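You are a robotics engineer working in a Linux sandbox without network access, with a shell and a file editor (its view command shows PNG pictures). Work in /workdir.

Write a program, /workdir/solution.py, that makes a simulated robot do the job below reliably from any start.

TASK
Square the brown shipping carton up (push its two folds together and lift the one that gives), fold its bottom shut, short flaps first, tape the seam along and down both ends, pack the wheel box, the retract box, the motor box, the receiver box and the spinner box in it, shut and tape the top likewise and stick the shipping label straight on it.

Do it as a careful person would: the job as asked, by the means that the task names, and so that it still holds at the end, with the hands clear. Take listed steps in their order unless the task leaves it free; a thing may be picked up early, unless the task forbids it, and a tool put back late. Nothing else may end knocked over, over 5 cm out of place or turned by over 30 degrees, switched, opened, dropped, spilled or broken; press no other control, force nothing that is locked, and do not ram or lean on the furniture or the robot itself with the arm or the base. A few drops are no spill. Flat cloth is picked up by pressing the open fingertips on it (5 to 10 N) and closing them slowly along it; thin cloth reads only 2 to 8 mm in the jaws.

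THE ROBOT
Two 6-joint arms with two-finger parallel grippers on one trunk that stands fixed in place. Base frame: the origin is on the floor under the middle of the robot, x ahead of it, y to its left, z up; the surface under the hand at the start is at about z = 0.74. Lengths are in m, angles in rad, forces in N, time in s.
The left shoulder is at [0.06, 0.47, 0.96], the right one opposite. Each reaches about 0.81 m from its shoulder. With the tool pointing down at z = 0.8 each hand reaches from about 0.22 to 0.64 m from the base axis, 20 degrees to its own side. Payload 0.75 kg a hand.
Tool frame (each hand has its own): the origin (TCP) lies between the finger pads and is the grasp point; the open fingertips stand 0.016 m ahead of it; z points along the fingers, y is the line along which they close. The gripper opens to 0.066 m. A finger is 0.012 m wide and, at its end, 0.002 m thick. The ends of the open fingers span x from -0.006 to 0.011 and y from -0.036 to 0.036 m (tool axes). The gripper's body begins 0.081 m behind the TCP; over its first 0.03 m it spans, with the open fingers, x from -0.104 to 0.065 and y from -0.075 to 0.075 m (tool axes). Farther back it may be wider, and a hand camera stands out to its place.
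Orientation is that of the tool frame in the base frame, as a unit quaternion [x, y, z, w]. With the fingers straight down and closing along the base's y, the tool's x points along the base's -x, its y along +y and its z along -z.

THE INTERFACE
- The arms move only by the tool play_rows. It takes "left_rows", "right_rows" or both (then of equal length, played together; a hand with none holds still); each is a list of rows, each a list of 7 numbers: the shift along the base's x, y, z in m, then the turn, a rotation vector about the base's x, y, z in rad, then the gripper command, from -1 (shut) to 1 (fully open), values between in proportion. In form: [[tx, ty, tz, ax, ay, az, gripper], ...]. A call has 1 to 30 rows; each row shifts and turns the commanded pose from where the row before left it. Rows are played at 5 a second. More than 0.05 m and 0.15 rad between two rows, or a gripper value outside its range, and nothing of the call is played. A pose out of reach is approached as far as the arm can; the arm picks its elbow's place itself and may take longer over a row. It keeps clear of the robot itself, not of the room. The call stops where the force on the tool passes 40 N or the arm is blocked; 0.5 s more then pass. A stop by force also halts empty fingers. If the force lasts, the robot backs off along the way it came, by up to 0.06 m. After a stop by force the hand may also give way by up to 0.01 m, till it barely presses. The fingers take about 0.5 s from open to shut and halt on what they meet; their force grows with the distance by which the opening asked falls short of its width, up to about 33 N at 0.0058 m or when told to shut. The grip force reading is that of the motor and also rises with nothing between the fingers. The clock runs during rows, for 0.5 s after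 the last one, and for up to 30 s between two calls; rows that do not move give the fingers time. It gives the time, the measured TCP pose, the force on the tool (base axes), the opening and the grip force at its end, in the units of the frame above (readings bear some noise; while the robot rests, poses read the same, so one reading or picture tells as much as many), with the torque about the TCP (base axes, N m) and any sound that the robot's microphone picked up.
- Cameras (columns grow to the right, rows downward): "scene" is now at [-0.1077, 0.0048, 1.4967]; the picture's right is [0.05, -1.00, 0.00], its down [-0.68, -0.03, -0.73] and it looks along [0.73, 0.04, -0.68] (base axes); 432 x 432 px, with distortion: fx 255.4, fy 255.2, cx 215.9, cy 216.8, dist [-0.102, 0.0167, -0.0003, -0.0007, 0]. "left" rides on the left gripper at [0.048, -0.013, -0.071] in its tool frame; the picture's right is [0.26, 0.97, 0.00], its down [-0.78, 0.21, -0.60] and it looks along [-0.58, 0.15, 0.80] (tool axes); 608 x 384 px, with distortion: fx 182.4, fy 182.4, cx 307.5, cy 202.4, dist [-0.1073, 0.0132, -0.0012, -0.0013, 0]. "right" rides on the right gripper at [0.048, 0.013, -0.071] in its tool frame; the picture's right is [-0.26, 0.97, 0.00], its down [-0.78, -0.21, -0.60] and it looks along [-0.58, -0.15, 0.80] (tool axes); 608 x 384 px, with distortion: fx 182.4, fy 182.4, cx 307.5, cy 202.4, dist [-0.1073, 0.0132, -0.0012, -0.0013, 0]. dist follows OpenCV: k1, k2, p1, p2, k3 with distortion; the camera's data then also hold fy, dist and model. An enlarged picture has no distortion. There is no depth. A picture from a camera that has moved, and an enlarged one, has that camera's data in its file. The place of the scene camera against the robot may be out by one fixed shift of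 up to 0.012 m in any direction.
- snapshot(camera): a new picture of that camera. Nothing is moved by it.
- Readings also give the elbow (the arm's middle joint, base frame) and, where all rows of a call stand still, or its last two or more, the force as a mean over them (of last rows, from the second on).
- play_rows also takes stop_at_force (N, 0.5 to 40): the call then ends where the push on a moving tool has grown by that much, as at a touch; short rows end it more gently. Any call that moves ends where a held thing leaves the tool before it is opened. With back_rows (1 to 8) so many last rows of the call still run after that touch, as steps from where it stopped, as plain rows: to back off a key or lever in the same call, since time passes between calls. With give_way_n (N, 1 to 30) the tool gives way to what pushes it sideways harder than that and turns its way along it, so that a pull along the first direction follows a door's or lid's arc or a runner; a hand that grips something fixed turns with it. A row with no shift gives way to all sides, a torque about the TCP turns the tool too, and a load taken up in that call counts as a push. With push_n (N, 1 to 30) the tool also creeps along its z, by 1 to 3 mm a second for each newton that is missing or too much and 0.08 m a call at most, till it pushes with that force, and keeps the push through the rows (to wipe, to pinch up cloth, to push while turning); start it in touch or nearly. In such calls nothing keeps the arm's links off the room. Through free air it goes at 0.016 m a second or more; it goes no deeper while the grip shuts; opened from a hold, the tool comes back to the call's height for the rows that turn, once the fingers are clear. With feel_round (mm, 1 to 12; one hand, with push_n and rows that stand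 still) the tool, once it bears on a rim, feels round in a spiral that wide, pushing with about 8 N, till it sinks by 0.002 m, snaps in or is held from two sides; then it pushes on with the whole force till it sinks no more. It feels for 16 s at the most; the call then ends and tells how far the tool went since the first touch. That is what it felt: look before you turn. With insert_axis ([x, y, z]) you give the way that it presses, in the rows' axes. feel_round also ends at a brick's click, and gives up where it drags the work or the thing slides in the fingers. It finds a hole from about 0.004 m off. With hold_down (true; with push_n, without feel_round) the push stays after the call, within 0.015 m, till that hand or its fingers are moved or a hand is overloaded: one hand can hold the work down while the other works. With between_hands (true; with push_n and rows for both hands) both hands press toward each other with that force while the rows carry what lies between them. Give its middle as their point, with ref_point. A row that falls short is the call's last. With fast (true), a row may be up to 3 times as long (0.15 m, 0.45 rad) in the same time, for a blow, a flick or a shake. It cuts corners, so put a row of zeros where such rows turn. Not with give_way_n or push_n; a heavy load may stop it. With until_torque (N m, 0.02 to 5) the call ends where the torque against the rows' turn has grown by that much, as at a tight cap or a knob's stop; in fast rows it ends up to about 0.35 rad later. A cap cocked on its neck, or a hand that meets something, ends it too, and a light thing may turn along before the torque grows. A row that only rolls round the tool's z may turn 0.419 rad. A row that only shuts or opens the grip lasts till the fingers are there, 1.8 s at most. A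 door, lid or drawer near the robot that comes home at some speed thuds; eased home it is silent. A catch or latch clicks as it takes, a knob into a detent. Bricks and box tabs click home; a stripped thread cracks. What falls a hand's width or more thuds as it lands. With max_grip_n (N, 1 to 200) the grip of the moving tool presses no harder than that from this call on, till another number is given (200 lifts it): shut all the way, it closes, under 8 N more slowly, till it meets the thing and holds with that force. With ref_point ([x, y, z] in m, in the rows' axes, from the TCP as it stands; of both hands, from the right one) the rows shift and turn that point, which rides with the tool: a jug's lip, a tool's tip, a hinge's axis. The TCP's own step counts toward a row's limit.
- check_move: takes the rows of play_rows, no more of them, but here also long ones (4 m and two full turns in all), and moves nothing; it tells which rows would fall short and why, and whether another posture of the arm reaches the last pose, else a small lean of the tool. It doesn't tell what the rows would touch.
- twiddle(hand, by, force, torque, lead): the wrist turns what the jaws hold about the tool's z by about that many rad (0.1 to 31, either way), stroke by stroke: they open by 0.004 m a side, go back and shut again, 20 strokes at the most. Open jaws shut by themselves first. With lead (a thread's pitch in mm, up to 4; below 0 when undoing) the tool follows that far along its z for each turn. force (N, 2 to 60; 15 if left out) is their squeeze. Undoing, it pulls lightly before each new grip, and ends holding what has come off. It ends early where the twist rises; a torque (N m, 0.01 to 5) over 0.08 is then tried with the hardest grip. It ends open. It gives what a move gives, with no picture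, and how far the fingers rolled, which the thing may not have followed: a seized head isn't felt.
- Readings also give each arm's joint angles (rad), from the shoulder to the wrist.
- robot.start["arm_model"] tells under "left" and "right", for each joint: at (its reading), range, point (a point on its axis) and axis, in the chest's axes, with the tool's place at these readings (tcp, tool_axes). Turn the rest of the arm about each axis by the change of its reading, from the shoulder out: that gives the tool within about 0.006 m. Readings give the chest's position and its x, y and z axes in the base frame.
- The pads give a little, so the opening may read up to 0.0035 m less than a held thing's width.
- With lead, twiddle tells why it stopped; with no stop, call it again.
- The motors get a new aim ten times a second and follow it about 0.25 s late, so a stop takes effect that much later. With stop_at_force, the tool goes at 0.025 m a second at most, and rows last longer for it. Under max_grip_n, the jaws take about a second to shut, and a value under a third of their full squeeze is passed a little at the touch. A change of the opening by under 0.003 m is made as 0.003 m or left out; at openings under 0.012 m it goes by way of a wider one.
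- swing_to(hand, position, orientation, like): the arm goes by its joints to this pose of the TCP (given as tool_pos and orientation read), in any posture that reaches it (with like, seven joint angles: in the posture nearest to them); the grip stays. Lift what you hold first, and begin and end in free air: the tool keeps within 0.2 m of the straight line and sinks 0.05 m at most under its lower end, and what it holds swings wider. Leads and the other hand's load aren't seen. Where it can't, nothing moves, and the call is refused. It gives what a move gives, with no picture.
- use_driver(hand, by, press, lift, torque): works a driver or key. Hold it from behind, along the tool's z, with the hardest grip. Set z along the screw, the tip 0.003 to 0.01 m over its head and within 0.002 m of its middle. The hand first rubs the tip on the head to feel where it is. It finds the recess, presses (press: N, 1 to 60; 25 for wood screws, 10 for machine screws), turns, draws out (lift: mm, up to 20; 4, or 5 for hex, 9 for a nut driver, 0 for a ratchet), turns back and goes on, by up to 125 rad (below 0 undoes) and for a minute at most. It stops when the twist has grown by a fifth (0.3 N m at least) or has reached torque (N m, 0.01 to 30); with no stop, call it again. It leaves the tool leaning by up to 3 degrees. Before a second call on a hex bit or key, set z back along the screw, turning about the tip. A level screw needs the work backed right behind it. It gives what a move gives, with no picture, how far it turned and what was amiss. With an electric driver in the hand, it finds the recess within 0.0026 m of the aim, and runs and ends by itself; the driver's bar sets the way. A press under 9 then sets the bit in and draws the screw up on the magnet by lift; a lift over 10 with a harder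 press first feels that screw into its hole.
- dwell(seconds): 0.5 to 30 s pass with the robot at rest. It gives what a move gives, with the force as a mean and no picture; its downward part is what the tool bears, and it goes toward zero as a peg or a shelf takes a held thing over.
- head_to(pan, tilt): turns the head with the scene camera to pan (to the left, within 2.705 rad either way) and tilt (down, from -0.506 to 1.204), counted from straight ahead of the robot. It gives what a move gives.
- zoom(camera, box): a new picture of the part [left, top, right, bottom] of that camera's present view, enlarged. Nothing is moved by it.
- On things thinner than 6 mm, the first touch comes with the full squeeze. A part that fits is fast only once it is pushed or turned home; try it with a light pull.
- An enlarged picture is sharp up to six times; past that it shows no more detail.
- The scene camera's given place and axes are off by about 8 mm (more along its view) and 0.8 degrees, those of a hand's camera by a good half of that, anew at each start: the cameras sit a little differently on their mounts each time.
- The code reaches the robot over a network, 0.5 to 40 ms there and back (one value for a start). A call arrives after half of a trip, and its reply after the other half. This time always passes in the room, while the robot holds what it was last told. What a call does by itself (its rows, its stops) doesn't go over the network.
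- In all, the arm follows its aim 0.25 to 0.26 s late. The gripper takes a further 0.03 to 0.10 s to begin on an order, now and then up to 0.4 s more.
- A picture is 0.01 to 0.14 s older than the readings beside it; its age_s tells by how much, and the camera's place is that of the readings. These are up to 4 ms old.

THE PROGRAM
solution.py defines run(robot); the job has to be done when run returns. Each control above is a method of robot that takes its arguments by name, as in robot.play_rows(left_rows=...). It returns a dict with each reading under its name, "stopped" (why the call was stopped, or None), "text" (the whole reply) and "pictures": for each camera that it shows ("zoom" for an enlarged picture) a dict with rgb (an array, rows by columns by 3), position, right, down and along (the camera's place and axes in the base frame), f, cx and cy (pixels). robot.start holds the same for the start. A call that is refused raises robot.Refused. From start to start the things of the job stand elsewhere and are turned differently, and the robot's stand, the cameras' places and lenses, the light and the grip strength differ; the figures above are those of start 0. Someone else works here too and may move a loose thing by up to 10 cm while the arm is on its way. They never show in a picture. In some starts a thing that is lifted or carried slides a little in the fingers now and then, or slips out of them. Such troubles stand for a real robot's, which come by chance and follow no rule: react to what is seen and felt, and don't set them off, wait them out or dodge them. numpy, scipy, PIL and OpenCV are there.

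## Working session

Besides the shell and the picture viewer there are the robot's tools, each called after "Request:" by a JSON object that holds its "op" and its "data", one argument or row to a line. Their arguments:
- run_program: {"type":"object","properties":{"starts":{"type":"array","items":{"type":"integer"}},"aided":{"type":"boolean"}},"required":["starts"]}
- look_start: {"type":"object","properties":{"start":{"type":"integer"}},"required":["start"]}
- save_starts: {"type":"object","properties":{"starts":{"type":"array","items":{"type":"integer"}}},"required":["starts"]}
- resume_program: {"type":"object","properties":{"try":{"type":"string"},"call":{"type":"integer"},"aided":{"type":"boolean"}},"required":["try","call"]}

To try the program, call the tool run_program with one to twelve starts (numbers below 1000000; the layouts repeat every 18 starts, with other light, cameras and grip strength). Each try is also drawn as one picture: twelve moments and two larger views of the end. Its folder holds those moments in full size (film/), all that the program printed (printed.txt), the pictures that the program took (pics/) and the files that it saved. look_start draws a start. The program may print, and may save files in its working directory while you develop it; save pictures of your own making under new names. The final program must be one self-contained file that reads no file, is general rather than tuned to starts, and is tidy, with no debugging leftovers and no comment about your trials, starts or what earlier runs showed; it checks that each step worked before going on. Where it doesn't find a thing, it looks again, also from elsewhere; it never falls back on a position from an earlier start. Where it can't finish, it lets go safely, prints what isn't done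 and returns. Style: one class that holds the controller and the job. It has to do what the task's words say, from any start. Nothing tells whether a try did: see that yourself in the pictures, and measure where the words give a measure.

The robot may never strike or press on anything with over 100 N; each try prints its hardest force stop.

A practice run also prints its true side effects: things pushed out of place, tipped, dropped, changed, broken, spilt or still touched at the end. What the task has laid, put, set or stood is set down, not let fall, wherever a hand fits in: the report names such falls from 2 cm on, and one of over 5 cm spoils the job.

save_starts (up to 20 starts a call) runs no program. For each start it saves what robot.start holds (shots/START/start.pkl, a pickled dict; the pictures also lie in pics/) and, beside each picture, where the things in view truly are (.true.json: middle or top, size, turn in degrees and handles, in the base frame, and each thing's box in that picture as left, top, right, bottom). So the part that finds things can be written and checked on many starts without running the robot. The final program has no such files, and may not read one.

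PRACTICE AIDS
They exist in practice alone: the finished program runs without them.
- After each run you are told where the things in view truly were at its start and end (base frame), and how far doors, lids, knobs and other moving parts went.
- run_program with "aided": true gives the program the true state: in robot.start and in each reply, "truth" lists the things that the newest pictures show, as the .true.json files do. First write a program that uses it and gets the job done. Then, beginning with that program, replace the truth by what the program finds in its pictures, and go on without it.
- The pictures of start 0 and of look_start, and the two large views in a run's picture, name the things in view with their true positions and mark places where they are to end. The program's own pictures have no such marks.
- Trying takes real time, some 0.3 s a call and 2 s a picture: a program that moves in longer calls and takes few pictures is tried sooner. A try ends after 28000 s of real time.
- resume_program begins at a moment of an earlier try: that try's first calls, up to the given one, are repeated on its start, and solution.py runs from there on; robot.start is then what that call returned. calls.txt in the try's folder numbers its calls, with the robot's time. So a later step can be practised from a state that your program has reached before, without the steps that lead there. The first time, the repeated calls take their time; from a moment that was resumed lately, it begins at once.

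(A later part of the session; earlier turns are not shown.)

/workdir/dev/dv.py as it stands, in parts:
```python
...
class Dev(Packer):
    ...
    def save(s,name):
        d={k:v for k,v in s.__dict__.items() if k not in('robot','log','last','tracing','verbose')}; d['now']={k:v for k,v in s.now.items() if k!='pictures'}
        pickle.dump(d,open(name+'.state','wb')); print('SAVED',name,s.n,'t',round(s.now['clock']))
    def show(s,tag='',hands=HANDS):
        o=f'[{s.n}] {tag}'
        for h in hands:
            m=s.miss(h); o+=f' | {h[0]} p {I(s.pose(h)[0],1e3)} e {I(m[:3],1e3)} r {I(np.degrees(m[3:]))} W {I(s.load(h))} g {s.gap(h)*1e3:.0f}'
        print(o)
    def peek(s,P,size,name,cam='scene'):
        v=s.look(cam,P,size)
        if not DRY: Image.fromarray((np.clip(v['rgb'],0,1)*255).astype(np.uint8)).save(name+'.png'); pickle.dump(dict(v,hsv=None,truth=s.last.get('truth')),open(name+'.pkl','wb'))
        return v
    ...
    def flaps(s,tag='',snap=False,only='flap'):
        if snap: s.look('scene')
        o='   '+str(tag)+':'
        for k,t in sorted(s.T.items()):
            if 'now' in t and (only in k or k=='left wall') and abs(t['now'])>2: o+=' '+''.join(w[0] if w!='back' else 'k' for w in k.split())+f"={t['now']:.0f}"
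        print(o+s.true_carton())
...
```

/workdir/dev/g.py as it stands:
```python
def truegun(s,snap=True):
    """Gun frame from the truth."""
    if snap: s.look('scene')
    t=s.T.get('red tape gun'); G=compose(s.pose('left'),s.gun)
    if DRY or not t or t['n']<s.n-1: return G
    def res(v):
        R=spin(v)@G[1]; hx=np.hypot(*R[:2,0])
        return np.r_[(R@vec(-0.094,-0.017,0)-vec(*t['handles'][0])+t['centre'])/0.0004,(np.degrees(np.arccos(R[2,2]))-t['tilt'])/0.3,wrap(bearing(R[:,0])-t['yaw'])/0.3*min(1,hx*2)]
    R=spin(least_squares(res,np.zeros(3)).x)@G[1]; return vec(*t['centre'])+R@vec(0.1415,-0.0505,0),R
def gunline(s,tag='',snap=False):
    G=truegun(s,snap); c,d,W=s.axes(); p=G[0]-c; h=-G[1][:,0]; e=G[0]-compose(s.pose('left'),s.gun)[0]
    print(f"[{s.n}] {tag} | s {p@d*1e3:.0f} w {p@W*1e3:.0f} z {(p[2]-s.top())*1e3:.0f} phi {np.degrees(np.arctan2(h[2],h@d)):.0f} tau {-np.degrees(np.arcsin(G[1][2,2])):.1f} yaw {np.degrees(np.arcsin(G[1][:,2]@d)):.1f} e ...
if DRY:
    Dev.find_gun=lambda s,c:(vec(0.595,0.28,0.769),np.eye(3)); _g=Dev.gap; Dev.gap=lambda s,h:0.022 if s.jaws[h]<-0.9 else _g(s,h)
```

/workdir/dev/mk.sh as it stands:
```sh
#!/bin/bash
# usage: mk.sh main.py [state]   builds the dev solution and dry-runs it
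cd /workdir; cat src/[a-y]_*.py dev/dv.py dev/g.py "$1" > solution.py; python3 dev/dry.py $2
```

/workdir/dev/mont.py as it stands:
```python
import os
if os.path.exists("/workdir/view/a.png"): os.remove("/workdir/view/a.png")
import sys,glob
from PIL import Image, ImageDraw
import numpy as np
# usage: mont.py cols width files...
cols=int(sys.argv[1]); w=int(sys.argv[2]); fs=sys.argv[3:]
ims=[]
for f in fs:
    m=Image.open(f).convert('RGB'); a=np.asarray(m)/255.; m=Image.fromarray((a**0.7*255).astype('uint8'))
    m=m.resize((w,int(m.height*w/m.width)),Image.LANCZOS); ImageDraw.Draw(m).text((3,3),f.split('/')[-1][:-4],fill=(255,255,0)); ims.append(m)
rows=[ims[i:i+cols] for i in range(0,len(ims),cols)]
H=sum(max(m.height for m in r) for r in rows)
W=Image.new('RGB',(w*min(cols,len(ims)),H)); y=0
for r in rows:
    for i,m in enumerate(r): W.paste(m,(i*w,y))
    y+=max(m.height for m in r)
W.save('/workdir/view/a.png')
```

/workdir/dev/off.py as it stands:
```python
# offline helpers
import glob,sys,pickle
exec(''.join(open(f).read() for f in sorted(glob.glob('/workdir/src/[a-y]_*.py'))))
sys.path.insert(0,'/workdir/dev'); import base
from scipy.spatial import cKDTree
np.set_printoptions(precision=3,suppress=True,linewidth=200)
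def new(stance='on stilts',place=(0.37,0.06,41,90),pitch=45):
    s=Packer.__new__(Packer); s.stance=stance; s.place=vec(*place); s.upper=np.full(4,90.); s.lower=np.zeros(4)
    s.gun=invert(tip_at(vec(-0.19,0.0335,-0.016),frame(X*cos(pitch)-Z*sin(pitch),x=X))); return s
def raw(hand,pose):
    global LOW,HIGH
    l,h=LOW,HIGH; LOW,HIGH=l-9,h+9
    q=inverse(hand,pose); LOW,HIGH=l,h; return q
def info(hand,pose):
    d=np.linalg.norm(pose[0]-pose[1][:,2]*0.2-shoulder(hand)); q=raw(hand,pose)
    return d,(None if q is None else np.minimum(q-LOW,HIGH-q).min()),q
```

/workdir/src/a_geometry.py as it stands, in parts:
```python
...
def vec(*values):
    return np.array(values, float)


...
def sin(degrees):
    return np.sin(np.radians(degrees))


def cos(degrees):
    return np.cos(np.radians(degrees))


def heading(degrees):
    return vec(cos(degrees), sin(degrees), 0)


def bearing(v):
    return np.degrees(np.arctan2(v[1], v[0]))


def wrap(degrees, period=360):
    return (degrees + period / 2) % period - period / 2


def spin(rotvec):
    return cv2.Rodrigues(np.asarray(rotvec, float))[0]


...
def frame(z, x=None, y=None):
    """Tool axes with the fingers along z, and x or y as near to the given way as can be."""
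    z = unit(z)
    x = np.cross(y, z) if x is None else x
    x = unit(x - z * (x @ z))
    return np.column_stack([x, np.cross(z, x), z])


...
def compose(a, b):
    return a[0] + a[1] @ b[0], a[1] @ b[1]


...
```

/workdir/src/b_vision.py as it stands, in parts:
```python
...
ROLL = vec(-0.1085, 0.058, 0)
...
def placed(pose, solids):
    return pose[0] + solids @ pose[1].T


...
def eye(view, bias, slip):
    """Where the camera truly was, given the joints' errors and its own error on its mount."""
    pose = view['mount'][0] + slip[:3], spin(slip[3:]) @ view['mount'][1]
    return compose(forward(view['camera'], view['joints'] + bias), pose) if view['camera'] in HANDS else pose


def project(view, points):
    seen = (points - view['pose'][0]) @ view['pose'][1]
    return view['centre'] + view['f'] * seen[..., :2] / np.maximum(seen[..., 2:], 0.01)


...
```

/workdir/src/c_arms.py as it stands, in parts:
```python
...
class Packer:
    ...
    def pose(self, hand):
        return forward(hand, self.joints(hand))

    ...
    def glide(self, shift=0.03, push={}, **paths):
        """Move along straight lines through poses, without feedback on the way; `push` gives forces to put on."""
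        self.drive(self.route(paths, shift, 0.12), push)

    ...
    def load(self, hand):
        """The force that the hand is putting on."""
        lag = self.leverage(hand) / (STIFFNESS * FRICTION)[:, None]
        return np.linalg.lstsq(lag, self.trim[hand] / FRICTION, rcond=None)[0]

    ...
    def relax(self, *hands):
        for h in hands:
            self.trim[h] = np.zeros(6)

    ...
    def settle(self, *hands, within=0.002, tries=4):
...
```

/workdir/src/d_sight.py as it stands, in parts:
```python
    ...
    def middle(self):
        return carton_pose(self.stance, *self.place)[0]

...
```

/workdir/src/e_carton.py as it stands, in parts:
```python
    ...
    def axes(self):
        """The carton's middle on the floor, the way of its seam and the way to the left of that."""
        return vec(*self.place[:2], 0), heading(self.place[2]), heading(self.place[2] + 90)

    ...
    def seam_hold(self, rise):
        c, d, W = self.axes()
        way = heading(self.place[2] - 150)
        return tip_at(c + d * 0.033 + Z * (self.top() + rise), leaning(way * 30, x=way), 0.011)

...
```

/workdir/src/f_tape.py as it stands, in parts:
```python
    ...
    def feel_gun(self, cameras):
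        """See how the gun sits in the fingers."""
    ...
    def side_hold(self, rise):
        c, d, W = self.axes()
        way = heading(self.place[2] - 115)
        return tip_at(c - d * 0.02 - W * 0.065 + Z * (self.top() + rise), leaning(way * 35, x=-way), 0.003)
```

View /workdir/view/a.png

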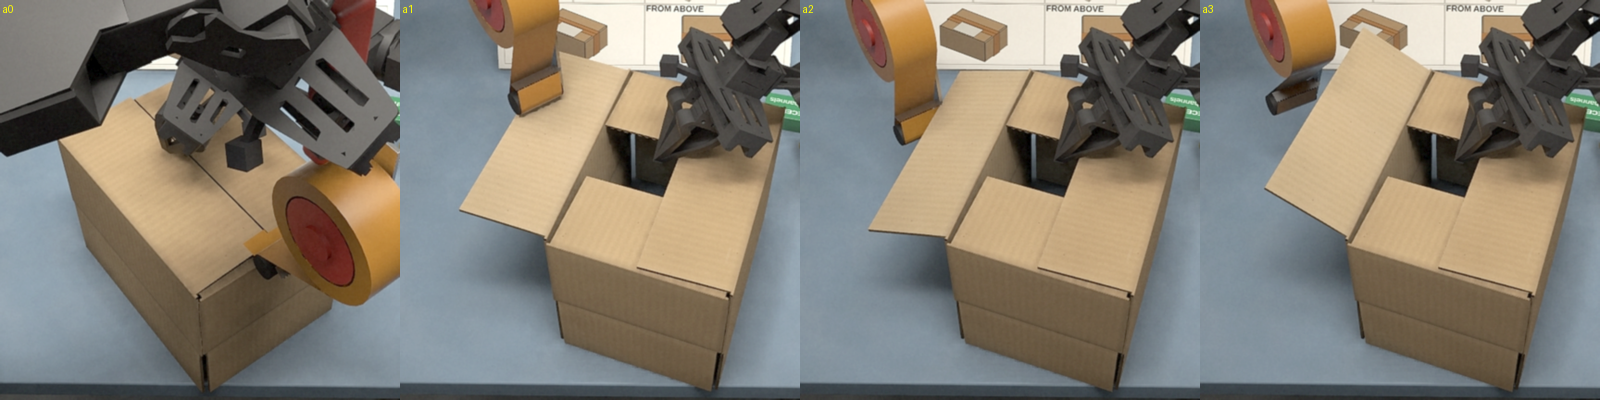

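```bash
cd /workdir; cat dev/f7.py dev/f8.py; grep -l "rip" runs/*/printed.txt; for f in $(grep -l "rip" runs/0[0-3]*/printed.txt); do echo == $f; grep -v '^ *$' $f | cut -c1-170 | tail -32; ls $(dirname $f)/*.png; done
```

```text
def main(robot,S):
    s=Dev(robot,'030_start5/pre_tape'); S.append(s); c,d=vec(0.389,0.041,0),s.v['d']; s.v['c']=c; W=np.cross(Z,d); top=0.9307
    def gp(x,z,phi,yaw=0):
        p,R=gunpose(c,d,x,top+z,phi); return compose((p,turn(Z,yaw)@R),s.v['T'])
    def waist():
        q=inverse('left',s.aim['left']); return round((q[0]+s.bias['left'][0]-s.joints('left')[0])*1e3)
    def st(tag):
        heard='heard' in s.last['text']; print(tag,'|',gunline(s,c,d,top),'| e',np.round(s.miss('left')[:3]*1e3),'w',waist(),'g',s.gap('left')); return heard
    truegun(s); phi=125
    s.glide(left=gp(-0.15,-0.04,phi)); s.settle('left'); st('pre')
    for x in (-0.125,-0.11):
        s.glide(0.015,left=gp(x,-0.04,phi)); st(x)
    for z in (-0.03,-0.02,-0.01):
        s.glide(0.015,left=gp(x,z,phi)); st(z)
    s.peek(c-d*0.13+Z*0.9,0.22,'t1')
    for x,z,phi in ((-0.112,0,115),(-0.11,0.002,105),(-0.10,0.002,95),(-0.09,0.002,90)):
        s.glide(0.015,left=gp(x,z,phi)); st((x,z))
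    s.peek(c-d*0.13+Z*0.9,0.22,'t2')
def main(robot,S):
    s=Dev(robot,'034_start5/lab'); S.append(s)
    c=vec(0.42,0.0,0); d=heading(35); W=np.cross(Z,d); top=0.752; zr=top+0.012
    def gp(x,z,phi,tau=2):
        p,R=gunpose(c,d,x,z,phi); return compose((p,turn(d,-tau)@R),s.v['T'])
    def waist():
        q=inverse('left',s.aim['left']); return round((q[0]+s.bias['left'][0]-s.joints('left')[0])*1e3)
    def st(tag):
        heard='heard' in s.last['text']; print(tag,'|',gunline(s,c,d,zr),'| e',np.round(s.miss('left')[2]*1e3),'w',waist()); return heard
    x=-0.06; truegun(s)
    for phi in (25,40,60,88):
        s.glide(left=gp(x,zr+0.02,phi)); s.settle('left'); truegun(s); s.glide(left=gp(x,zr+0.012,phi)); s.settle('left'); hit=False
        for dz in (-0.008,-0.02):
            s.glide(0.01,left=gp(x,zr+dz,phi)); hit=st(f'{phi} {dz:.3f}')
            if hit: break
        if not hit: s.glide(0.01,left=gp(x+0.02,zr+dz,phi)); hit=st('roll')
        if hit: break
        s.glide(left=gp(x,zr+0.025,phi))
    s.save('stuck')
    for x in (-0.03,0,0.03): s.glide(0.01,left=gp(x,zr+dz,phi)); st(f'run {x}')
    s.peek(c+Z*top,0.25,'a'); s.save('laid')
runs/002_start0/printed.txt
runs/006_start5/printed.txt
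runs/014_start5/printed.txt
runs/017_start5/printed.txt
runs/031_start5/printed.txt
runs/036_start5/printed.txt
runs/044_start5/printed.txt
== runs/002_start0/printed.txt
['Refused', 'start']
sheet zoom (432, 432, 3) {'position': array([-0.1077,  0.0048,  1.4967]), 'right': array([ 0.0484, -0.9988,  0.    ]), 'down': array([-0.6804, -0.033 , -0.7321]), 'along'
3.84 times; it has an f, cx and cy of its own
sheetA zoom (432, 432, 3) {'position': array([-0.1077,  0.0048,  1.4967]), 'right': array([ 0.0484, -0.9988,  0.    ]), 'down': array([-0.6804, -0.033 , -0.7321]), 'along
sheetB zoom (432, 432, 3) {'position': array([-0.1077,  0.0048,  1.4967]), 'right': array([ 0.0484, -0.9988,  0.    ]), 'down': array([-0.6804, -0.033 , -0.7321]), 'along
sheetC zoom (432, 432, 3) {'position': array([-0.1077,  0.0048,  1.4967]), 'right': array([ 0.0484, -0.9988,  0.    ]), 'down': array([-0.6804, -0.033 , -0.7321]), 'along
gun zoom (432, 432, 3) {'position': array([-0.1077,  0.0048,  1.4967]), 'right': array([ 0.0484, -0.9988,  0.    ]), 'down': array([-0.6804, -0.033 , -0.7321]), 'along': 
gunL zoom (384, 608, 3) {'position': array([0.3433, 0.131 , 1.0478]), 'right': array([-0.2529,  0.9674,  0.0116]), 'down': array([0.7823, 0.1973, 0.5908]), 'along': array
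sheetR zoom (384, 608, 3) {'position': array([ 0.3457, -0.2069,  1.0854]), 'right': array([ 0.2525,  0.9675, -0.0142]), 'down': array([ 0.7841, -0.1961,  0.5888]), 'along
clock: 2.4
left_tool_pos: [0.3921, 0.2415, 0.9732]
left_orientation: [0.001, 1.0, 0.006, -0.01]
left_contact_force: [7.3, -5.1, 0.0]
left_wrist_torque: [0.09, 0.16, -0.01]
left_finger_gap: 0.066
left_grip_force: 0.0
left_joint angles: [0.602, 0.194, 0.0, 1.614, 0.0, 1.358, 0.6]
left_elbow: [0.1559, 0.404, 1.2429]
right_tool_pos: [0.392, -0.2199, 1.0141]
right_orientation: [-0.002, 1.0, -0.005, -0.006]
right_contact_force: [-0.7, 0.2, -0.2]
right_wrist_torque: [0.04, 0.05, 0.05]
right_finger_gap: 0.066
right_grip_force: 0.1
right_joint angles: [0.646, 0.209, 0.0, 1.454, 0.0, 1.497, 0.642]
right_elbow: [0.1561, -0.3968, 1.2409]
left joints allow a turn about the tool's z of: [3.665, -2.443]
chest position: [0.0, 0.0, 0.9599]
chest axes: [[1.0, 0.0, 0.0], [0.0, 1.0, 0.0], [0.0, 0.0, 1.0]]
head pan, tilt: [0.049, 0.749]
dict_keys(['stopped', 'text', 'clock', 'left_tool_pos', 'left_orientation', 'left_contact_force', 'left_wrist_torque', 'left_finger_gap', 'left_grip_force', 'left_joint a
{'stopped': None, 'text': 'left hand would fall short: row 1 (row 1: the arm is stretched; short by 0.313 m and 0.0 rad; no clear posture reaches the last pose from here)
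runs/002_start0/film.png
runs/002_start0/gunL_zoom.png
runs/002_start0/gun_zoom.png
runs/002_start0/sheetA_zoom.png
runs/002_start0/sheetB_zoom.png
runs/002_start0/sheetC_zoom.png
runs/002_start0/sheetR_zoom.png
runs/002_start0/sheet_zoom.png
== runs/006_start5/printed.txt
[20] z0.74 t=18.4 | r p[ 0.4315 -0.2141  0.7551] e[-3.5 -3.1  0.3] r[-0.4  0.7 -0. ] F[-7.1, -5.2, 10.6] gap0.0391
[21] z0.736 t=19.1 | r p[ 0.4321 -0.2145  0.7551] e[-2.9 -3.5  4.3] r[-0.1  0.6 -0.2] F[-10.7, -8.9, 20.7] gap0.038
[22] z0.732 t=19.9 | r p[ 0.4328 -0.2143  0.7547] e[-2.2 -3.3  7.9] r[ 0.1  0.6 -0.4] F[-13.6, -10.9, 28.3] gap0.0369
[23] z0.74 t=20.6 | r p[ 0.4323 -0.2142  0.7549] e[-2.7 -3.2  0.1] r[ 0.   0.8 -0.5] F[-9.8, -7.8, 17.3] gap0.038
[24] z0.743 t=21.3 | r p[ 0.4317 -0.2142  0.755 ] e[-3.3 -3.2 -2.8] r[-0.2  0.8 -0.4] F[-8.7, -4.5, 12.1] gap0.0385
[25] d0.008 t=22.0 | l p[0.4345 0.2457 0.7585] e[-0.5  2.7  0.7] r[-0.2 -0.  -0.2] F[-6.7, 2.4, 8.1] gap0.0398 | r p[ 0.4336 -0.2127  0.7552] e[-1.4 -9.7 -2.6] r[-0.6  1.
: lw=2 lbf=0 ltf=0 rbf=-0 kw=178 fbf=0 ftf=0 carton{'centre': [0.435, 0.105, 0.742], 'yaw': -90.0, 'tilt': 0} inside{'top': [0.39, 0.105, 0.828], 'yaw': -90.0}
[26] d0.012 t=22.7 | l p[0.4349 0.2453 0.7585] e[-0.1  6.3  0.7] r[-0.2  0.3  0.6] F[-7.7, 5.2, 10.8] gap0.0394 | r p[ 0.4361 -0.2112  0.7552] e[  1.1 -12.2  -2.6] r[-0.5
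: lw=2 lbf=0 ltf=0 rbf=-0 kw=178 fbf=0 ftf=0 carton{'centre': [0.435, 0.105, 0.742], 'yaw': -90.0, 'tilt': 0} inside{'top': [0.39, 0.105, 0.828], 'yaw': -90.0}
[27] d0.016 t=23.4 | l p[0.4355 0.245  0.7587] e[ 0.5 10.   0.9] r[-0.2  0.6  1.2] F[-10.8, 9.0, 16.6] gap0.0385 | r p[ 0.4377 -0.2085  0.7552] e[  2.7 -13.5  -2.6] r[-0.
: lw=2 lbf=0 ltf=0 kw=178 rbf=-0 ktf=0 fbf=0 carton{'centre': [0.435, 0.105, 0.742], 'yaw': -90.0, 'tilt': 0} inside{'top': [0.39, 0.105, 0.828], 'yaw': -90.0}
[28] d0.02 t=24.1 | l p[0.4359 0.2446 0.7587] e[ 0.9 13.6  0.9] r[-0.   0.8  1.7] F[-13.9, 10.9, 18.7] gap0.0382 | r p[ 0.439  -0.2046  0.755 ] e[  4.  -13.6  -2.8] r[-0.
: lw=2 ltf=0 lbf=0 kw=178 rbf=-0 ktf=0 ftf=0 carton{'centre': [0.435, 0.105, 0.742], 'yaw': -90.0, 'tilt': 0} inside{'top': [0.39, 0.105, 0.828], 'yaw': -90.0}
[29] d0.024 t=24.9 | l p[0.4363 0.2442 0.759 ] e[ 1.3 17.2  1.2] r[0.1 1.3 2.2] F[-16.2, 13.9, 21.1] gap0.0374 | r p[ 0.4393 -0.2011  0.755 ] e[  4.3 -14.1  -2.8] r[-0.5 
: lw=2 kw=178 ltf=0 lbf=0 rbf=-0 ktf=0 ftf=0 carton{'centre': [0.435, 0.105, 0.742], 'yaw': -90.0, 'tilt': 0} inside{'top': [0.39, 0.105, 0.828], 'yaw': -90.0}
[31] a10 t=26.1 | l p[0.4364 0.2441 0.759 ] e[ 1.4 17.1  1.2] r[0.1 1.3 2.2] F[-14.8, 14.7, 22.7] gap0.0373 | r p[ 0.4268 -0.1893  0.7685] e[ -8.2  -4.8 -18.2] r[-1.2  1.
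: lw=2 rbf=-0 kw=178 ltf=0 lbf=0 kbf=0 ftf=0 carton{'centre': [0.434, 0.11, 0.742], 'yaw': -90.0, 'tilt': 0} inside{'top': [0.39, 0.11, 0.828], 'yaw': -90.0}
[32] a20 t=27.2 | l p[0.4364 0.2441 0.759 ] e[ 1.4 17.1  1.2] r[0.1 1.3 2.4] F[-14.0, 14.3, 22.9] gap0.0373 | r p[ 0.428  -0.1825  0.7972] e[ -7.   -5.5 -17.4] r[-1.2  1.
: lw=2 kw=178 ltf=0 rbf=-0 lbf=0 kbf=0 ftf=0 carton{'centre': [0.434, 0.11, 0.742], 'yaw': -90.0, 'tilt': 0} inside{'top': [0.39, 0.11, 0.828], 'yaw': -90.0}
[33] a35 t=28.7 | l p[0.4364 0.244  0.759 ] e[ 1.4 17.   1.2] r[0.1 1.3 2.4] F[-14.6, 14.3, 21.5] gap0.0374 | r p[ 0.4291 -0.1615  0.834 ] e[ -5.9  -4.5 -19. ] r[-1.3  1.
: lw=2 ltf=0 kw=178 lbf=0 rbf=-0 kbf=0 ftf=0 carton{'centre': [0.434, 0.11, 0.742], 'yaw': -90.0, 'tilt': 0} inside{'top': [0.39, 0.11, 0.828], 'yaw': -90.0}
[34] a50 t=30.2 | l p[0.4365 0.2439 0.759 ] e[ 1.5 16.9  1.2] r[0.1 1.3 2.4] F[-13.4, 14.7, 21.7] gap0.0374 | r p[ 0.4307 -0.1316  0.865 ] e[ -4.3  -3.9 -20. ] r[-1.4  1.
: lw=2 ltf=0 lbf=0 kw=178 rbf=-0 ftf=0 kbf=0 carton{'centre': [0.434, 0.11, 0.742], 'yaw': -90.0, 'tilt': 0} inside{'top': [0.39, 0.11, 0.828], 'yaw': -90.0}
[35] a65 t=31.7 | l p[0.4365 0.2439 0.7591] e[ 1.5 16.9  1.3] r[0.1 1.3 2.4] F[-14.6, 13.4, 22.0] gap0.0374 | r p[ 0.432  -0.0941  0.9011] e[-3.  -3.  -7.2] r[-0.7  0.6 -
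: lw=2 ltf=0 lbf=0 kw=178 ftf=0 fbf=0 kbf=0 carton{'centre': [0.434, 0.11, 0.742], 'yaw': -90.0, 'tilt': 0} inside{'top': [0.39, 0.11, 0.828], 'yaw': -90.0}
[36] a80 t=33.2 | l p[0.4365 0.2438 0.7591] e[ 1.5 16.8  1.3] r[0.1 1.3 2.4] F[-13.4, 13.7, 20.8] gap0.0374 | r p[ 0.4331 -0.0523  0.9123] e[-1.9 -2.5 -9. ] r[-0.7  0.6 -
: lw=2 ltf=0 lbf=0 ftf=0 kw=178 fbf=0 kbf=0 carton{'centre': [0.434, 0.11, 0.742], 'yaw': -90.0, 'tilt': 0} inside{'top': [0.39, 0.11, 0.828], 'yaw': -90.0}
back65: lw=2 ltf=0 lbf=0 kw=178 ftf=0 fbf=0 kbf=0 carton{'centre': [0.434, 0.11, 0.742], 'yaw': -90.0, 'tilt': 0} inside{'top': [0.39, 0.11, 0.828], 'yaw': -90.0}
back50: lw=2 ltf=0 lbf=0 kw=178 ftf=0 fbf=0 kbf=0 carton{'centre': [0.434, 0.11, 0.742], 'yaw': -90.0, 'tilt': 0} inside{'top': [0.39, 0.11, 0.828], 'yaw': -90.0}
back35: lw=2 ltf=0 lbf=0 kw=178 ftf=0 fbf=0 kbf=0 carton{'centre': [0.434, 0.11, 0.742], 'yaw': -90.0, 'tilt': 0} inside{'top': [0.39, 0.11, 0.828], 'yaw': -90.0}
  <42 snapshot> taken
end: lw=2 ltf=0 lbf=0 kw=178 ftf=0 fbf=0 kbf=0 carton{'centre': [0.434, 0.11, 0.742], 'yaw': -90.0, 'tilt': 0} inside{'top': [0.39, 0.11, 0.828], 'yaw': -90.0}
runs/006_start5/a0.png
runs/006_start5/a0l.png
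runs/006_start5/a1.png
runs/006_start5/a2.png
runs/006_start5/film.png
== runs/014_start5/printed.txt
[17] ph70 | l p 451,153,755 e 0,4,-4 r 1,0,0 F -6,5,2 g 0 | r p 457,-135,927 e 7,-5,-3 r -0,0,-0 F -8,-9,-2 g 0
   : kw=102 lw=78 inside [0.409, 0.022, 0.832] -89.0
[18] ph80 | l p 456,153,757 e 5,1,-1 r 0,-1,0 F 1,2,1 g 0 | r p 458,-107,932 e 7,-5,-3 r -0,0,0 F -9,-10,-2 g 0
   : kw=91 lw=89 inside [0.412, 0.021, 0.834] -90.0
[19] ph90 | l p 458,157,756 e 7,3,-0 r 0,-0,1 F 1,0,1 g 0 | r p 461,-81,931 e 10,-7,-3 r -1,0,-0 F -9,-12,-1 g 0
   : kw=83 lw=97 inside [0.415, 0.024, 0.834] -91.0
[20] ph70 | l p 458,159,756 e 3,-2,-0 r 0,-0,0 F -2,-0,2 g 0 | r p 460,-141,915 e 5,-1,-14 r -1,1,-0 F 10,9,0 g 0
   : kw=103 lw=77 inside [0.414, 0.024, 0.83] -90.0
[22] ph35 | l p 459,169,755 e -1,-6,1 r -0,0,-0 F -5,0,3 g 0 | r p 463,-233,859 e 2,1,-10 r -1,1,0 F 8,5,-2 g 0
   : kw=150 lw=30 inside [0.415, 0.03, 0.828] -90.0
   open: kbf=0 ktf=0 kw=150(460,-117,830) lbf=0 ltf=0 lw=30(460,77,788) rbf=-0 fw(460,30,742) yaw -90.0 tilt 0
SAVED open 25
[array([ 1.323 ,  0.59  ,  1.9794, -1.7099,  0.8919, -2.2234]), array([ 1.323 ,  0.59  ,  1.9794,  1.4317, -0.8919,  0.9182])]
  <27 play_rows> right hand out of reach, approached as far as the arm can: row 4 (row 4: the arm would meet the robot's body; short by 0.012 m and 0.0 rad)
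STOP None
[27] pre | l p 462,245,945 e 2,-4,-10 r -0,1,0 F 2,-2,-4 g 0 | r p 292,-65,854 e 0,0,0 r 0,0,0 F -2,-5,3 g 46
[29] grip | l p 462,245,945 e 3,-4,-9 r -0,1,0 F 2,-0,-3 g 0 | r p 342,-60,837 e 2,0,-1 r 1,0,-1 F -2,-4,4 g 4
   : kbf=-11 ktf=0 kw=171(461,-115,802) fbf=0 lbf=0 ltf=-3 lw=9(454,88,782) rbf=-0
[33] up | l p 462,245,946 e 3,-4,-9 r -0,1,-0 F 3,-1,-3 g 0 | r p 313,-58,948 e 1,3,-12 r -0,0,-0 F 1,1,-5 g 3
   : kbf=-5 kw=160(420,-114,882) fbf=0 lbf=0 ltf=-2 lw=20(391,83,843) rbf=-0 fw(377,39,817) yaw -86.0 tilt 32
  <35 play_rows> right hand out of reach, approached as far as the arm can: row 6 (row 6: joint 4 at its end (1 is at the shoulder); short by 0.008 m and 0.052 rad)
STOP None
[35] hang | l p 462,245,946 e 3,-4,-9 r -0,1,0 F 3,0,-3 g 0 | r p 404,-52,1008 e 0,0,0 r 0,0,0 F -5,-6,-2 g 3
   : kbf=-6 kw=155(460,-105,895) fbf=0 lbf=0 lw=25(419,92,882) rbf=-0 rw=25(427,-150,875) fw(386,47,862) yaw -87.0 tilt 62
runs/014_start5/a1.png
runs/014_start5/a2.png
runs/014_start5/film.png
== runs/017_start5/printed.txt
   : kbf=-3 kw=92(472,25,893) fbf=-0 lbf=0 ltf=-1 lw=88(385,150,891) rbf=-3 rtf=1 rw=88(385,-94,893) fw(298,31,891) yaw -90.0 tilt 89
[56] ph120 | l p 358,137,1006 e -10,-3,10 r 2,-0,-2 F -5,3,-3 g 2 | r p 410,-79,1007 e -3,0,11 r 1,2,-1 F -8,-9,-5 g 3
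   : kbf=-3 kw=62(462,68,893) fbf=-0 lbf=1 ltf=-1 lw=118(385,150,892) rbf=-3 rtf=1 rw=118(384,-93,893) fw(307,-11,891) yaw -90.0 tilt 89
[57] ph140 | l p 360,127,1007 e -13,-6,11 r 2,0,-3 F -7,4,-3 g 2 | r p 405,-73,1006 e -2,-1,10 r 0,2,-2 F -8,-8,-5 g 3
   : kbf=-3 kw=45(444,87,894) fbf=-0 lbf=1 ltf=-1 lw=135(381,148,893) rbf=-3 rtf=1 rw=135(385,-95,893) fw(321,-34,892) yaw -90.0 tilt 89
[58] ph150 | l p 360,123,1006 e -16,-7,10 r 2,1,-4 F -9,6,-4 g 4 | r p 408,-75,1006 e 4,-5,10 r -0,2,-3 F -5,-8,-4 g 5
   : kbf=-3 kw=45(445,85,893) fbf=-0 lbf=3 ltf=-1 lw=135(380,144,892) rbf=-2 rtf=1 rw=135(389,-98,893) fw(324,-39,891) yaw -88.0 tilt 89
[59] ph160 | l p 361,119,1005 e -18,-8,9 r 3,1,-6 F -10,4,-3 g 6 | r p 410,-76,1006 e 9,-9,10 r -1,2,-5 F 4,1,0 g 7
   : kbf=-3 kw=45(446,82,893) fbf=-0 lbf=4 ltf=-1 lw=135(381,141,891) rbf=-1 rtf=1 rw=135(393,-101,893) fw(328,-43,891) yaw -88.0 tilt 89
[61] ph120 | l p 360,137,998 e -7,-3,2 r 3,0,-0 F 6,-10,0 g 2 | r p 410,-77,994 e -3,3,-2 r -0,3,0 F 4,6,-2 g 2
   : kbf=-3 kw=61(458,72,880) fbf=-0 lbf=1 lw=119(382,152,883) rbf=-1 rtf=1 rw=119(382,-91,881) fw(306,-11,883) yaw -90.0 tilt 91
[62] ph90 | l p 360,150,999 e -5,-2,3 r 2,-1,0 F 6,-8,0 g 2 | r p 411,-90,994 e -4,2,-2 r 0,3,0 F 11,13,2 g 2
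   : kbf=-3 kw=89(470,31,881) fbf=-0 lbf=1 lw=91(385,153,884) rbf=-1 rtf=1 rw=91(382,-91,881) fw(296,31,884) yaw -91.0 tilt 91
   rel: kbf=-3 kw=90(469,34,876) fbf=-0 lbf=0 lw=90(382,156,876) rbf=-0 rtf=1 rw=90(382,-88,876) fw(295,34,876) yaw -90.0 tilt 90
Traceback (most recent call last):
  File "solution.py", line 244, in run
    s.setgrip(3,left=0.5,right=0.5); pan(s,'rel'); s.move(**hands(c1,-90,90,1.06)); jmove(s,right=(A(0.35,-0.25,1.08),DOWN),left=(A(0.35,0.27,1.08),DOWN))
                                                   ~~~~~~^^^^^^^^^^^^^^^^^^^^^^^^^
  File "solution.py", line 79, in move
    return s.play({h:s.line(s.cmd[h],(A(t[0]),s.cmd[h][1] if t[1] is None else t[1]),n) for h,t in tg.items()},**opts)
           ~~~~~~^^^^^^^^^^^^^^^^^^^^^^^^^^^^^^^^^^^^^^^^^^^^^^^^^^^^^^^^^^^^^^^^^^^^^^^^^^^^^^^^^^^^^^^^^^^^^^^^^^^^^
  File "solution.py", line 64, in play
    r=s.call('play_rows',**{h+'_rows':s.rows(h,p[i:i+30]) for h,p in paths.items()},**k)
                                      ~~~~~~^^^^^^^^^^^^^
  File "solution.py", line 171, in rows
    if q2 is None: raise RuntimeError(f'unreachable {h} {e[0]} z{e[1][:,2]} {ik(h,e[0],e[1])}')
                   ^^^^^^^^^^^^^^^^^^^^^^^^^^^^^^^^^^^^^^^^^^^^^^^^^^^^^^^^^^^^^^^^^^^^^^^^^^^^
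RuntimeError: unreachable right [ 0.415 -0.092  1.076] z[ 0.  0. -1.] []
runs/017_start5/a1.png
runs/017_start5/a2.png
runs/017_start5/film.png
== runs/031_start5/printed.txt
     gun off [ 3. -3.  1.] yaw -94.0 -126 tilt 93
[226] run | l p 285,-35,1150 e -11,-7,8 r -1,-0,-1 W -2,5,10 F 1,-11,6 g 21.8
     gun off [ 4. -2.  0.] yaw -99.0 -126 tilt 93
  <229 play_rows> the right forearm leant on something, up to 5 N
[229] lift | l p 296,-29,1170 e -1,-1,-6 r 1,0,0 W -2,5,10 F -6,13,-13 g 21.8
     gun off [ 3. -3. -0.] yaw -115.0 -175 tilt 91
  <232 play_rows> the right forearm leant on something, up to 12 N
[233] ('down', 0.014) | l p 277,-42,1148 e -1,-2,14 r -2,-1,-0 W -2,5,10 F 3,-10,8 g 22.0
     gun off [ 3. -3.  4.] yaw -143.0 -109 tilt 90
  <235 play_rows> heard: rip
[235] run | l p 292,-33,1148 e -4,-5,14 r -2,-1,-0 W -2,5,10 F 1,-10,9 g 21.8
     gun off [ 3. -3.  5.] yaw -150.0 -109 tilt 90
[238] lift | l p 297,-30,1176 e 1,-2,0 r 0,-0,0 W -2,5,10 F -5,10,-12 g 21.8
     gun off [ 3. -3.  4.] yaw 154.0 -148 tilt 88
  <241 play_rows> the right forearm leant on something, up to 7 N
  <242 play_rows> heard: rip
[242] ('down', 0.024) | l p 277,-41,1148 e -1,-0,24 r -3,-1,-1 W -2,5,10 F -1,-2,7 g 22.0
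     gun off [ 2. -3.  7.] yaw 175.0 -93 tilt 89
  <244 play_rows> left hand out of reach, approached as far as the arm can: row 1 (row 1: the arm would meet the other arm; short by 0.011 m and 0.017 rad)
Traceback (most recent call last):
  File "solution.py", line 341, in run
    try: main(robot,S)
         ~~~~^^^^^^^^^
  File "solution.py", line 361, in main
    s.glide(0.01,left=gp(-0.09,top+0.012-dz,88)); s.show('run',['left']); gunstate(s); s.peek(c-d*0.11+Z*0.93,0.2,f'r{i}')
    ~~~~~~~^^^^^^^^^^^^^^^^^^^^^^^^^^^^^^^^^^^^^
  File "solution.py", line 218, in glide
    self.drive(self.route({h: p if isinstance(p, list) else [p] for h, p in paths.items()}, shift, 0.12))
    ~~~~~~~~~~^^^^^^^^^^^^^^^^^^^^^^^^^^^^^^^^^^^^^^^^^^^^^^^^^^^^^^^^^^^^^^^^^^^^^^^^^^^^^^^^^^^^^^^^^^^
  File "solution.py", line 202, in drive
    raise Trouble(f'a move was cut short ({reply["stopped"]})')
<run_path>.Trouble: a move was cut short (None)
runs/031_start5/film.png
runs/031_start5/r0.png
runs/031_start5/r1.png
runs/031_start5/t0.png
runs/031_start5/t1.png
== runs/036_start5/printed.txt
pre | s -151 w -1 z -44 phi 125 tau -0.1 yaw 0.0 pitch 55 | e [-1. -0. -5.] w 0 g 0.0218
-0.125 | s -139 w -1 z -47 phi 124 tau -0.0 yaw 2.0 pitch 55 | e [-11.  -3.  -3.] w -20 g 0.0218
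  <227 play_rows> heard: rip
-0.11 | s -138 w 2 z -52 phi 122 tau 1.0 yaw 1.4 pitch 56 | e [-23.  -5.  -4.] w -35 g 0.022
-0.03 | s -138 w 7 z -37 phi 121 tau 2.0 yaw -1.3 pitch 55 | e [-19.  -2.   2.] w -30 g 0.0221
-0.02 | s -139 w 2 z -31 phi 120 tau 0.8 yaw 1.4 pitch 56 | e [-20.  -4.   1.] w -31 g 0.0225
  <233 play_rows> heard: rip
-0.01 | s -138 w 1 z -17 phi 121 tau 1.1 yaw 1.3 pitch 56 | e [-19.  -3.   2.] w -29 g 0.0229
(-0.112, 0) | s -138 w 4 z -9 phi 113 tau -0.1 yaw 1.1 pitch 56 | e [-21.  -7.  -7.] w -35 g 0.0229
  <238 play_rows> heard: rip
(-0.11, 0.002) | s -134 w 5 z 2 phi 103 tau 0.8 yaw -0.6 pitch 56 | e [-18.  -5.   3.] w -31 g 0.0229
(-0.1, 0.002) | s -131 w 6 z 5 phi 93 tau 0.9 yaw -0.6 pitch 56 | e [-25.  -6.   5.] w -43 g 0.0229
  <242 play_rows> heard: rip
(-0.09, 0.002) | s -60 w -1 z 9 phi 96 tau 0.6 yaw 1.3 pitch 56 | e [6. 6. 4.] w 5 g 0.0218
runs/036_start5/film.png
runs/036_start5/t1.png
runs/036_start5/t2.png
```

```bash
cd /workdir; python3 dev/mont.py 3 500 runs/036_start5/t1.png runs/036_start5/t2.png runs/044_start5/a0.png; ls runs/002_start0/sheet*
```

```text
runs/002_start0/sheetA_zoom.png
runs/002_start0/sheetB_zoom.png
runs/002_start0/sheetC_zoom.png
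runs/002_start0/sheetR_zoom.png
runs/002_start0/sheet_zoom.png
```

View /workdir/view/a.png

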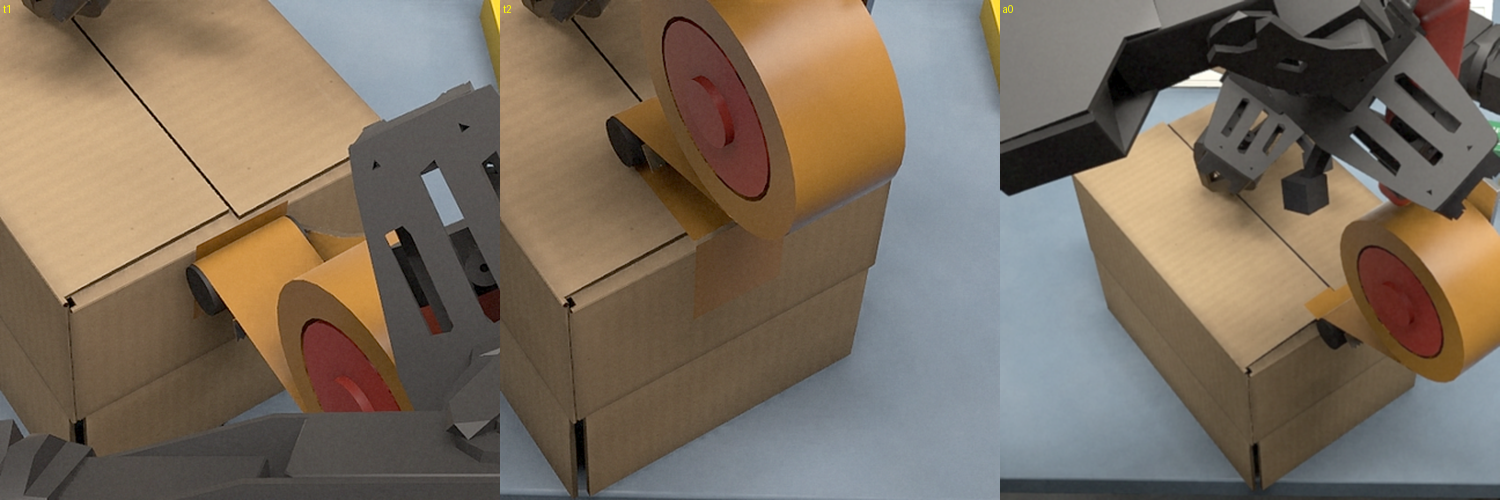

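```bash
cd /workdir; cat > dev/t10.py <<'E'
exec(open('/workdir/dev/off.py').read())
from PIL import Image
ims=[]
def tg(t,R0):
    def res(v):
        R=spin(v)@R0; hx=np.hypot(*R[:2,0])
        return np.r_[(R@vec(-0.094,-0.017,0)-vec(*t['handles'][0])+t['centre'])/0.0004,(np.degrees(np.arccos(R[2,2]))-t['tilt'])/0.3,wrap(bearing(R[:,0])-t['yaw'])/0.3*min(1,hx*2)]
    R=spin(least_squares(res,np.zeros(3)).x)@R0; return vec(*t['centre'])+R@vec(0.1415,-0.0505,0),R
d,W=heading(39),heading(129)
for f,R0 in (('042_start5/gun0',np.eye(3)),('044_start5/a1',frame(W,x=-(d*cos(46)+Z*sin(46)))),('044_start5/a3',frame(W,x=-(d*cos(69)+Z*sin(69))))):
    v=pickle.load(open(f'/workdir/runs/{f}.pkl','rb')); t=[t for t in v['truth'] if t['name']=='red tape gun'][0]; G=tg(t,R0)
    o=cv2.resize((np.clip(v['rgb'],0,1)*255).astype(np.uint8),None,fx=3,fy=3,interpolation=cv2.INTER_CUBIC)
    for c,r,z in ((0*X,0.012,0.026),(ROLL,0.055,0.024),(ROLL,0.038,0.025)):
        P=project(v,placed(G,np.array([c+heading(a)*r+Z*z for a in range(0,360,10)])))*3+1
        cv2.polylines(o,[(P*16).astype(np.int32)],True,(0,255,0),1,cv2.LINE_AA,4)
    m=(project(v,placed(G,ROLL/2))*3).astype(int); x,y=np.clip(m-250,0,1296-500); ims.append(o[y:y+500,x:x+500]); print(t)
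Image.fromarray(np.hstack(ims)).save('/workdir/view/a.png')
E
python3 dev/t10.py | cut -c1-250
```

```text
{'name': 'red tape gun', 'centre': [0.454, 0.33, 0.769], 'size': [0.307, 0.125, 0.058], 'yaw': 0.0, 'tilt': 0, 'foot_top_z': [0.74, 0.798], 'handles': [[0.36, 0.313, 0.769]]}
{'name': 'red tape gun', 'centre': [0.514, 0.155, 1.083], 'size': [0.307, 0.125, 0.058], 'yaw': -143.0, 'tilt': 90, 'foot_top_z': [0.929, 1.237], 'handles': [[0.576, 0.201, 1.139]]}
{'name': 'red tape gun', 'centre': [0.53, 0.175, 1.036], 'size': [0.307, 0.125, 0.058], 'yaw': -155.0, 'tilt': 86, 'foot_top_z': [0.869, 1.203], 'handles': [[0.574, 0.199, 1.117]]}
```

View /workdir/view/a.png

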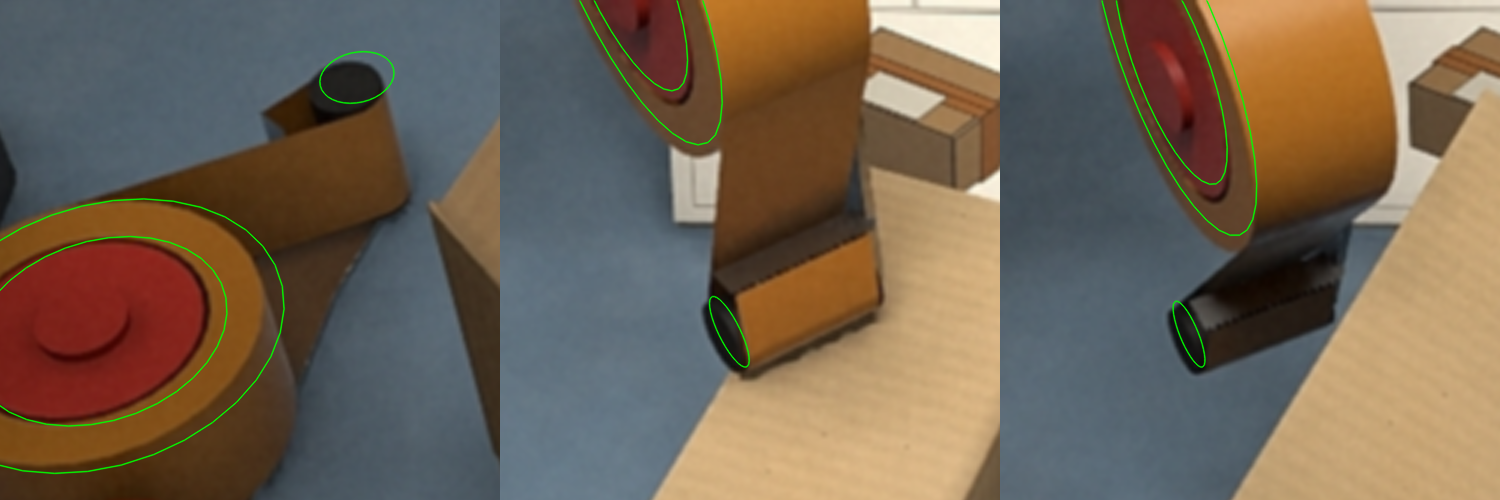

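```bash
cd /workdir; cat > dev/m2.py <<'E'
def main(robot,S):
    s=Dev(robot,'042_start5/up'); S.append(s)
    s.feel_gun(['left'])
    R=s.roller; c,d,W=s.axes()
    s.glide(left=[R(-0.17,0.0,95,0.12),R(-0.165,-0.035,105,0.0)]); s.settle('left'); s.feel_gun(['left']); s.glide(left=R(-0.152,-0.048,112)); s.settle('left'); gunline(s,'pre',True)
    def go(*pts,sh=0.01):
        for p in pts:
            s.glide(sh,{'left':d*p[3]+Z*p[4]},left=R(*p[:3])); gunline(s,str(p),True)
        s.flaps(only='bottom')
    go((-0.136,-0.048,112,2,0),(-0.136,-0.048,112,4,0),(-0.136,-0.048,112,6,0),(-0.136,-0.01,112,6,1))
    s.peek(s.middle(),0.3,'a0')
    go((-0.135,0.004,110,5,1),(-0.13,0.011,105,4,-1),(-0.12,0.012,100,2,-4),(-0.10,0.012,95,1,-8))
    s.peek(s.middle(),0.3,'a1')
    if (compose(s.pose('left'),s.gun)[0]-c)@d<-0.115: return
    s.relax('right'); s.glide(right=[s.seam_hold(0.03)]); s.jaws['right']=-1; s.glide(right=[s.side_hold(0.03),s.side_hold(0.008)]); s.settle('right'); s.glide(0.01,{'right':-Z*10},right=s.side_hold(0)); s.flaps(snap=True,only='bottom')
    s.save('mid')
    go((-0.05,0.012,85,1,-8),(0.03,0.012,70,1,-8),(0.10,0.012,50,1,-8))
    s.peek(s.middle(),0.4,'a2'); s.save('end')
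    go((0.12,0.012,45,1,-7),(0.132,0.008,42,-1,-4),(0.136,0,40,-4,-2),(0.136,-0.02,38,-5,-1),(0.136,-0.048,38,-5,-1))
    s.peek(s.middle(),0.4,'a3'); s.save('wall')
    go((0.136,-0.048,50,-5,0),(0.14,-0.048,65,-5,0),(0.17,-0.048,65,0,0))
    s.peek(s.middle(),0.4,'a4'); s.show()
E
bash dev/mk.sh dev/m2.py 042_start5/up
```

```text
DRY near 209 0.024
dry ok 245
```

Request:
{"op": "resume_program", "data": {
  "try": "042_start5",
  "call": 181,
  "aided": true
}}

```text
start 5: the program ran to its end; ended at 225 s after 30 calls; force stops 0; side effects: spares carton back bottom is still touched; spares carton front bottom is still touched; tape gun is still touched; picture: runs/045_start5/film.png
truly, at the start (base frame, m): wheel box middle [0.549, -0.226, 0.755], turned 5.0 degrees; brown shipping carton inside top [0.39, 0.105, 0.828], turned -90.0 degrees; retract box middle [0.455, -0.412, 0.756], turned -5.0 degrees; motor box middle [0.296, -0.28, 0.76], turned 18.0 degrees; receiver box middle [0.636, -0.187, 0.752], turned 76.0 degrees; spinner box middle [0.356, -0.363, 0.761], turned -173.0 degrees; shipping label middle [0.52, 0.465, 0.815], turned -90.0 degrees; brown shipping carton left wall middle [0.435, 0.14, 0.749], turned to 2.0 degrees (shut 90.0, open 0.0); brown shipping carton left bottom flap middle [0.345, 0.14, 0.749], turned to 0.0 degrees (shut 90.0, open 0.0); brown shipping carton front bottom flap middle [0.341, 0.105, 0.742], turned to 0.0 degrees (shut 90.0, open 0.0); brown shipping carton left top flap middle [0.525, 0.14, 0.749], turned to 0.0 degrees (shut 90.0, open 0.0); red tape gun middle [0.454, 0.33, 0.769], turned 0.0 degrees; brown shipping carton back bottom flap middle [0.341, -0.065, 0.752], turned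 to 0.0 degrees (shut 90.0, open 0.0); brown shipping carton back wall middle [0.435, -0.065, 0.752], turned to 178.0 degrees (shut 90.0, open 0.0); brown shipping carton back top flap middle [0.529, -0.065, 0.752], turned to 0.0 degrees (shut 90.0, open 0.0); label feeder middle [0.546, 0.465, 0.777], turned -90.0 degrees
truly, at the end (base frame, m): brown shipping carton middle [0.329, 0.118, 0.876], turned -141.0 degrees; wheel box middle [0.547, -0.229, 0.755], turned 6.0 degrees; brown shipping carton inside top [0.384, 0.051, 0.921], turned -141.0 degrees; retract box middle [0.455, -0.412, 0.756], turned -5.0 degrees; motor box middle [0.296, -0.28, 0.76], turned 18.0 degrees; receiver box middle [0.636, -0.187, 0.752], turned 76.0 degrees; spinner box middle [0.356, -0.363, 0.761], turned -173.0 degrees; brown shipping carton left bottom flap middle [0.442, 0.1, 0.922], turned to 91.3 degrees (shut 90.0, open 0.0); brown shipping carton front bottom flap middle [0.357, 0.084, 0.929], turned to 86.9 degrees (shut 90.0, open 0.0); brown shipping carton back bottom flap middle [0.408, 0.013, 0.929], turned to 87.2 degrees (shut 90.0, open 0.0); red tape gun middle [0.237, -0.064, 1.055], turned 141.0 degrees; brown shipping carton right bottom flap middle [0.322, -0.002, 0.923], turned to 89.7 degrees (shut 90.0, open 0.0); brown shipping carton back wall middle [0.435, -0.02, 0.876], turned to 92.1 degrees (shut 90.0, open 0.0); brown shipping carton right wall middle [0.288, -0.029, 0.876], turned to 87.9 degrees (shut 90.0, open 0.0); brown shipping carton left top flap middle [0.477, 0.127, 0.787], turned to -1.2 degrees (shut 90.0, open 0.0); brown shipping carton front top flap middle [0.329, 0.117, 0.783], turned to 0.1 degrees (shut 90.0, open 0.0)
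truly, parts that move: brown shipping carton left wall turns from 90 (shut) to 0 (open) degrees: 2 at the start, 2 to 2 on the way, 2 at the end; brown shipping carton left bottom flap turns from 90 (shut) to 0 (open) degrees: 0 at the start, 0 to 91.3 on the way, 91.3 at the end; brown shipping carton front bottom flap turns from 90 (shut) to 0 (open) degrees: 0 at the start, 0 to 86.9 on the way, 86.9 at the end; brown shipping carton left top flap turns from 90 (shut) to 0 (open) degrees: 0 at the start, -1.2 to 0 on the way, -1.2 at the end; brown shipping carton back bottom flap turns from 90 (shut) to 0 (open) degrees: 0 at the start, 0 to 87.2 on the way, 87.2 at the end; brown shipping carton back wall turns from 90 (shut) to 0 (open) degrees: 178 at the start, 92 to 178 on the way, 92.1 at the end; brown shipping carton back top flap turns from 90 (shut) to 0 (open) degrees: 0 at the start, 0 to 0 on the way, 0 at the end; brown shipping carton right bottom flap turns from 90 (shut) to 0 (open) degrees: 89.7 at the start, 89.7 to 89.7 on the way, 89.7 at the end
```

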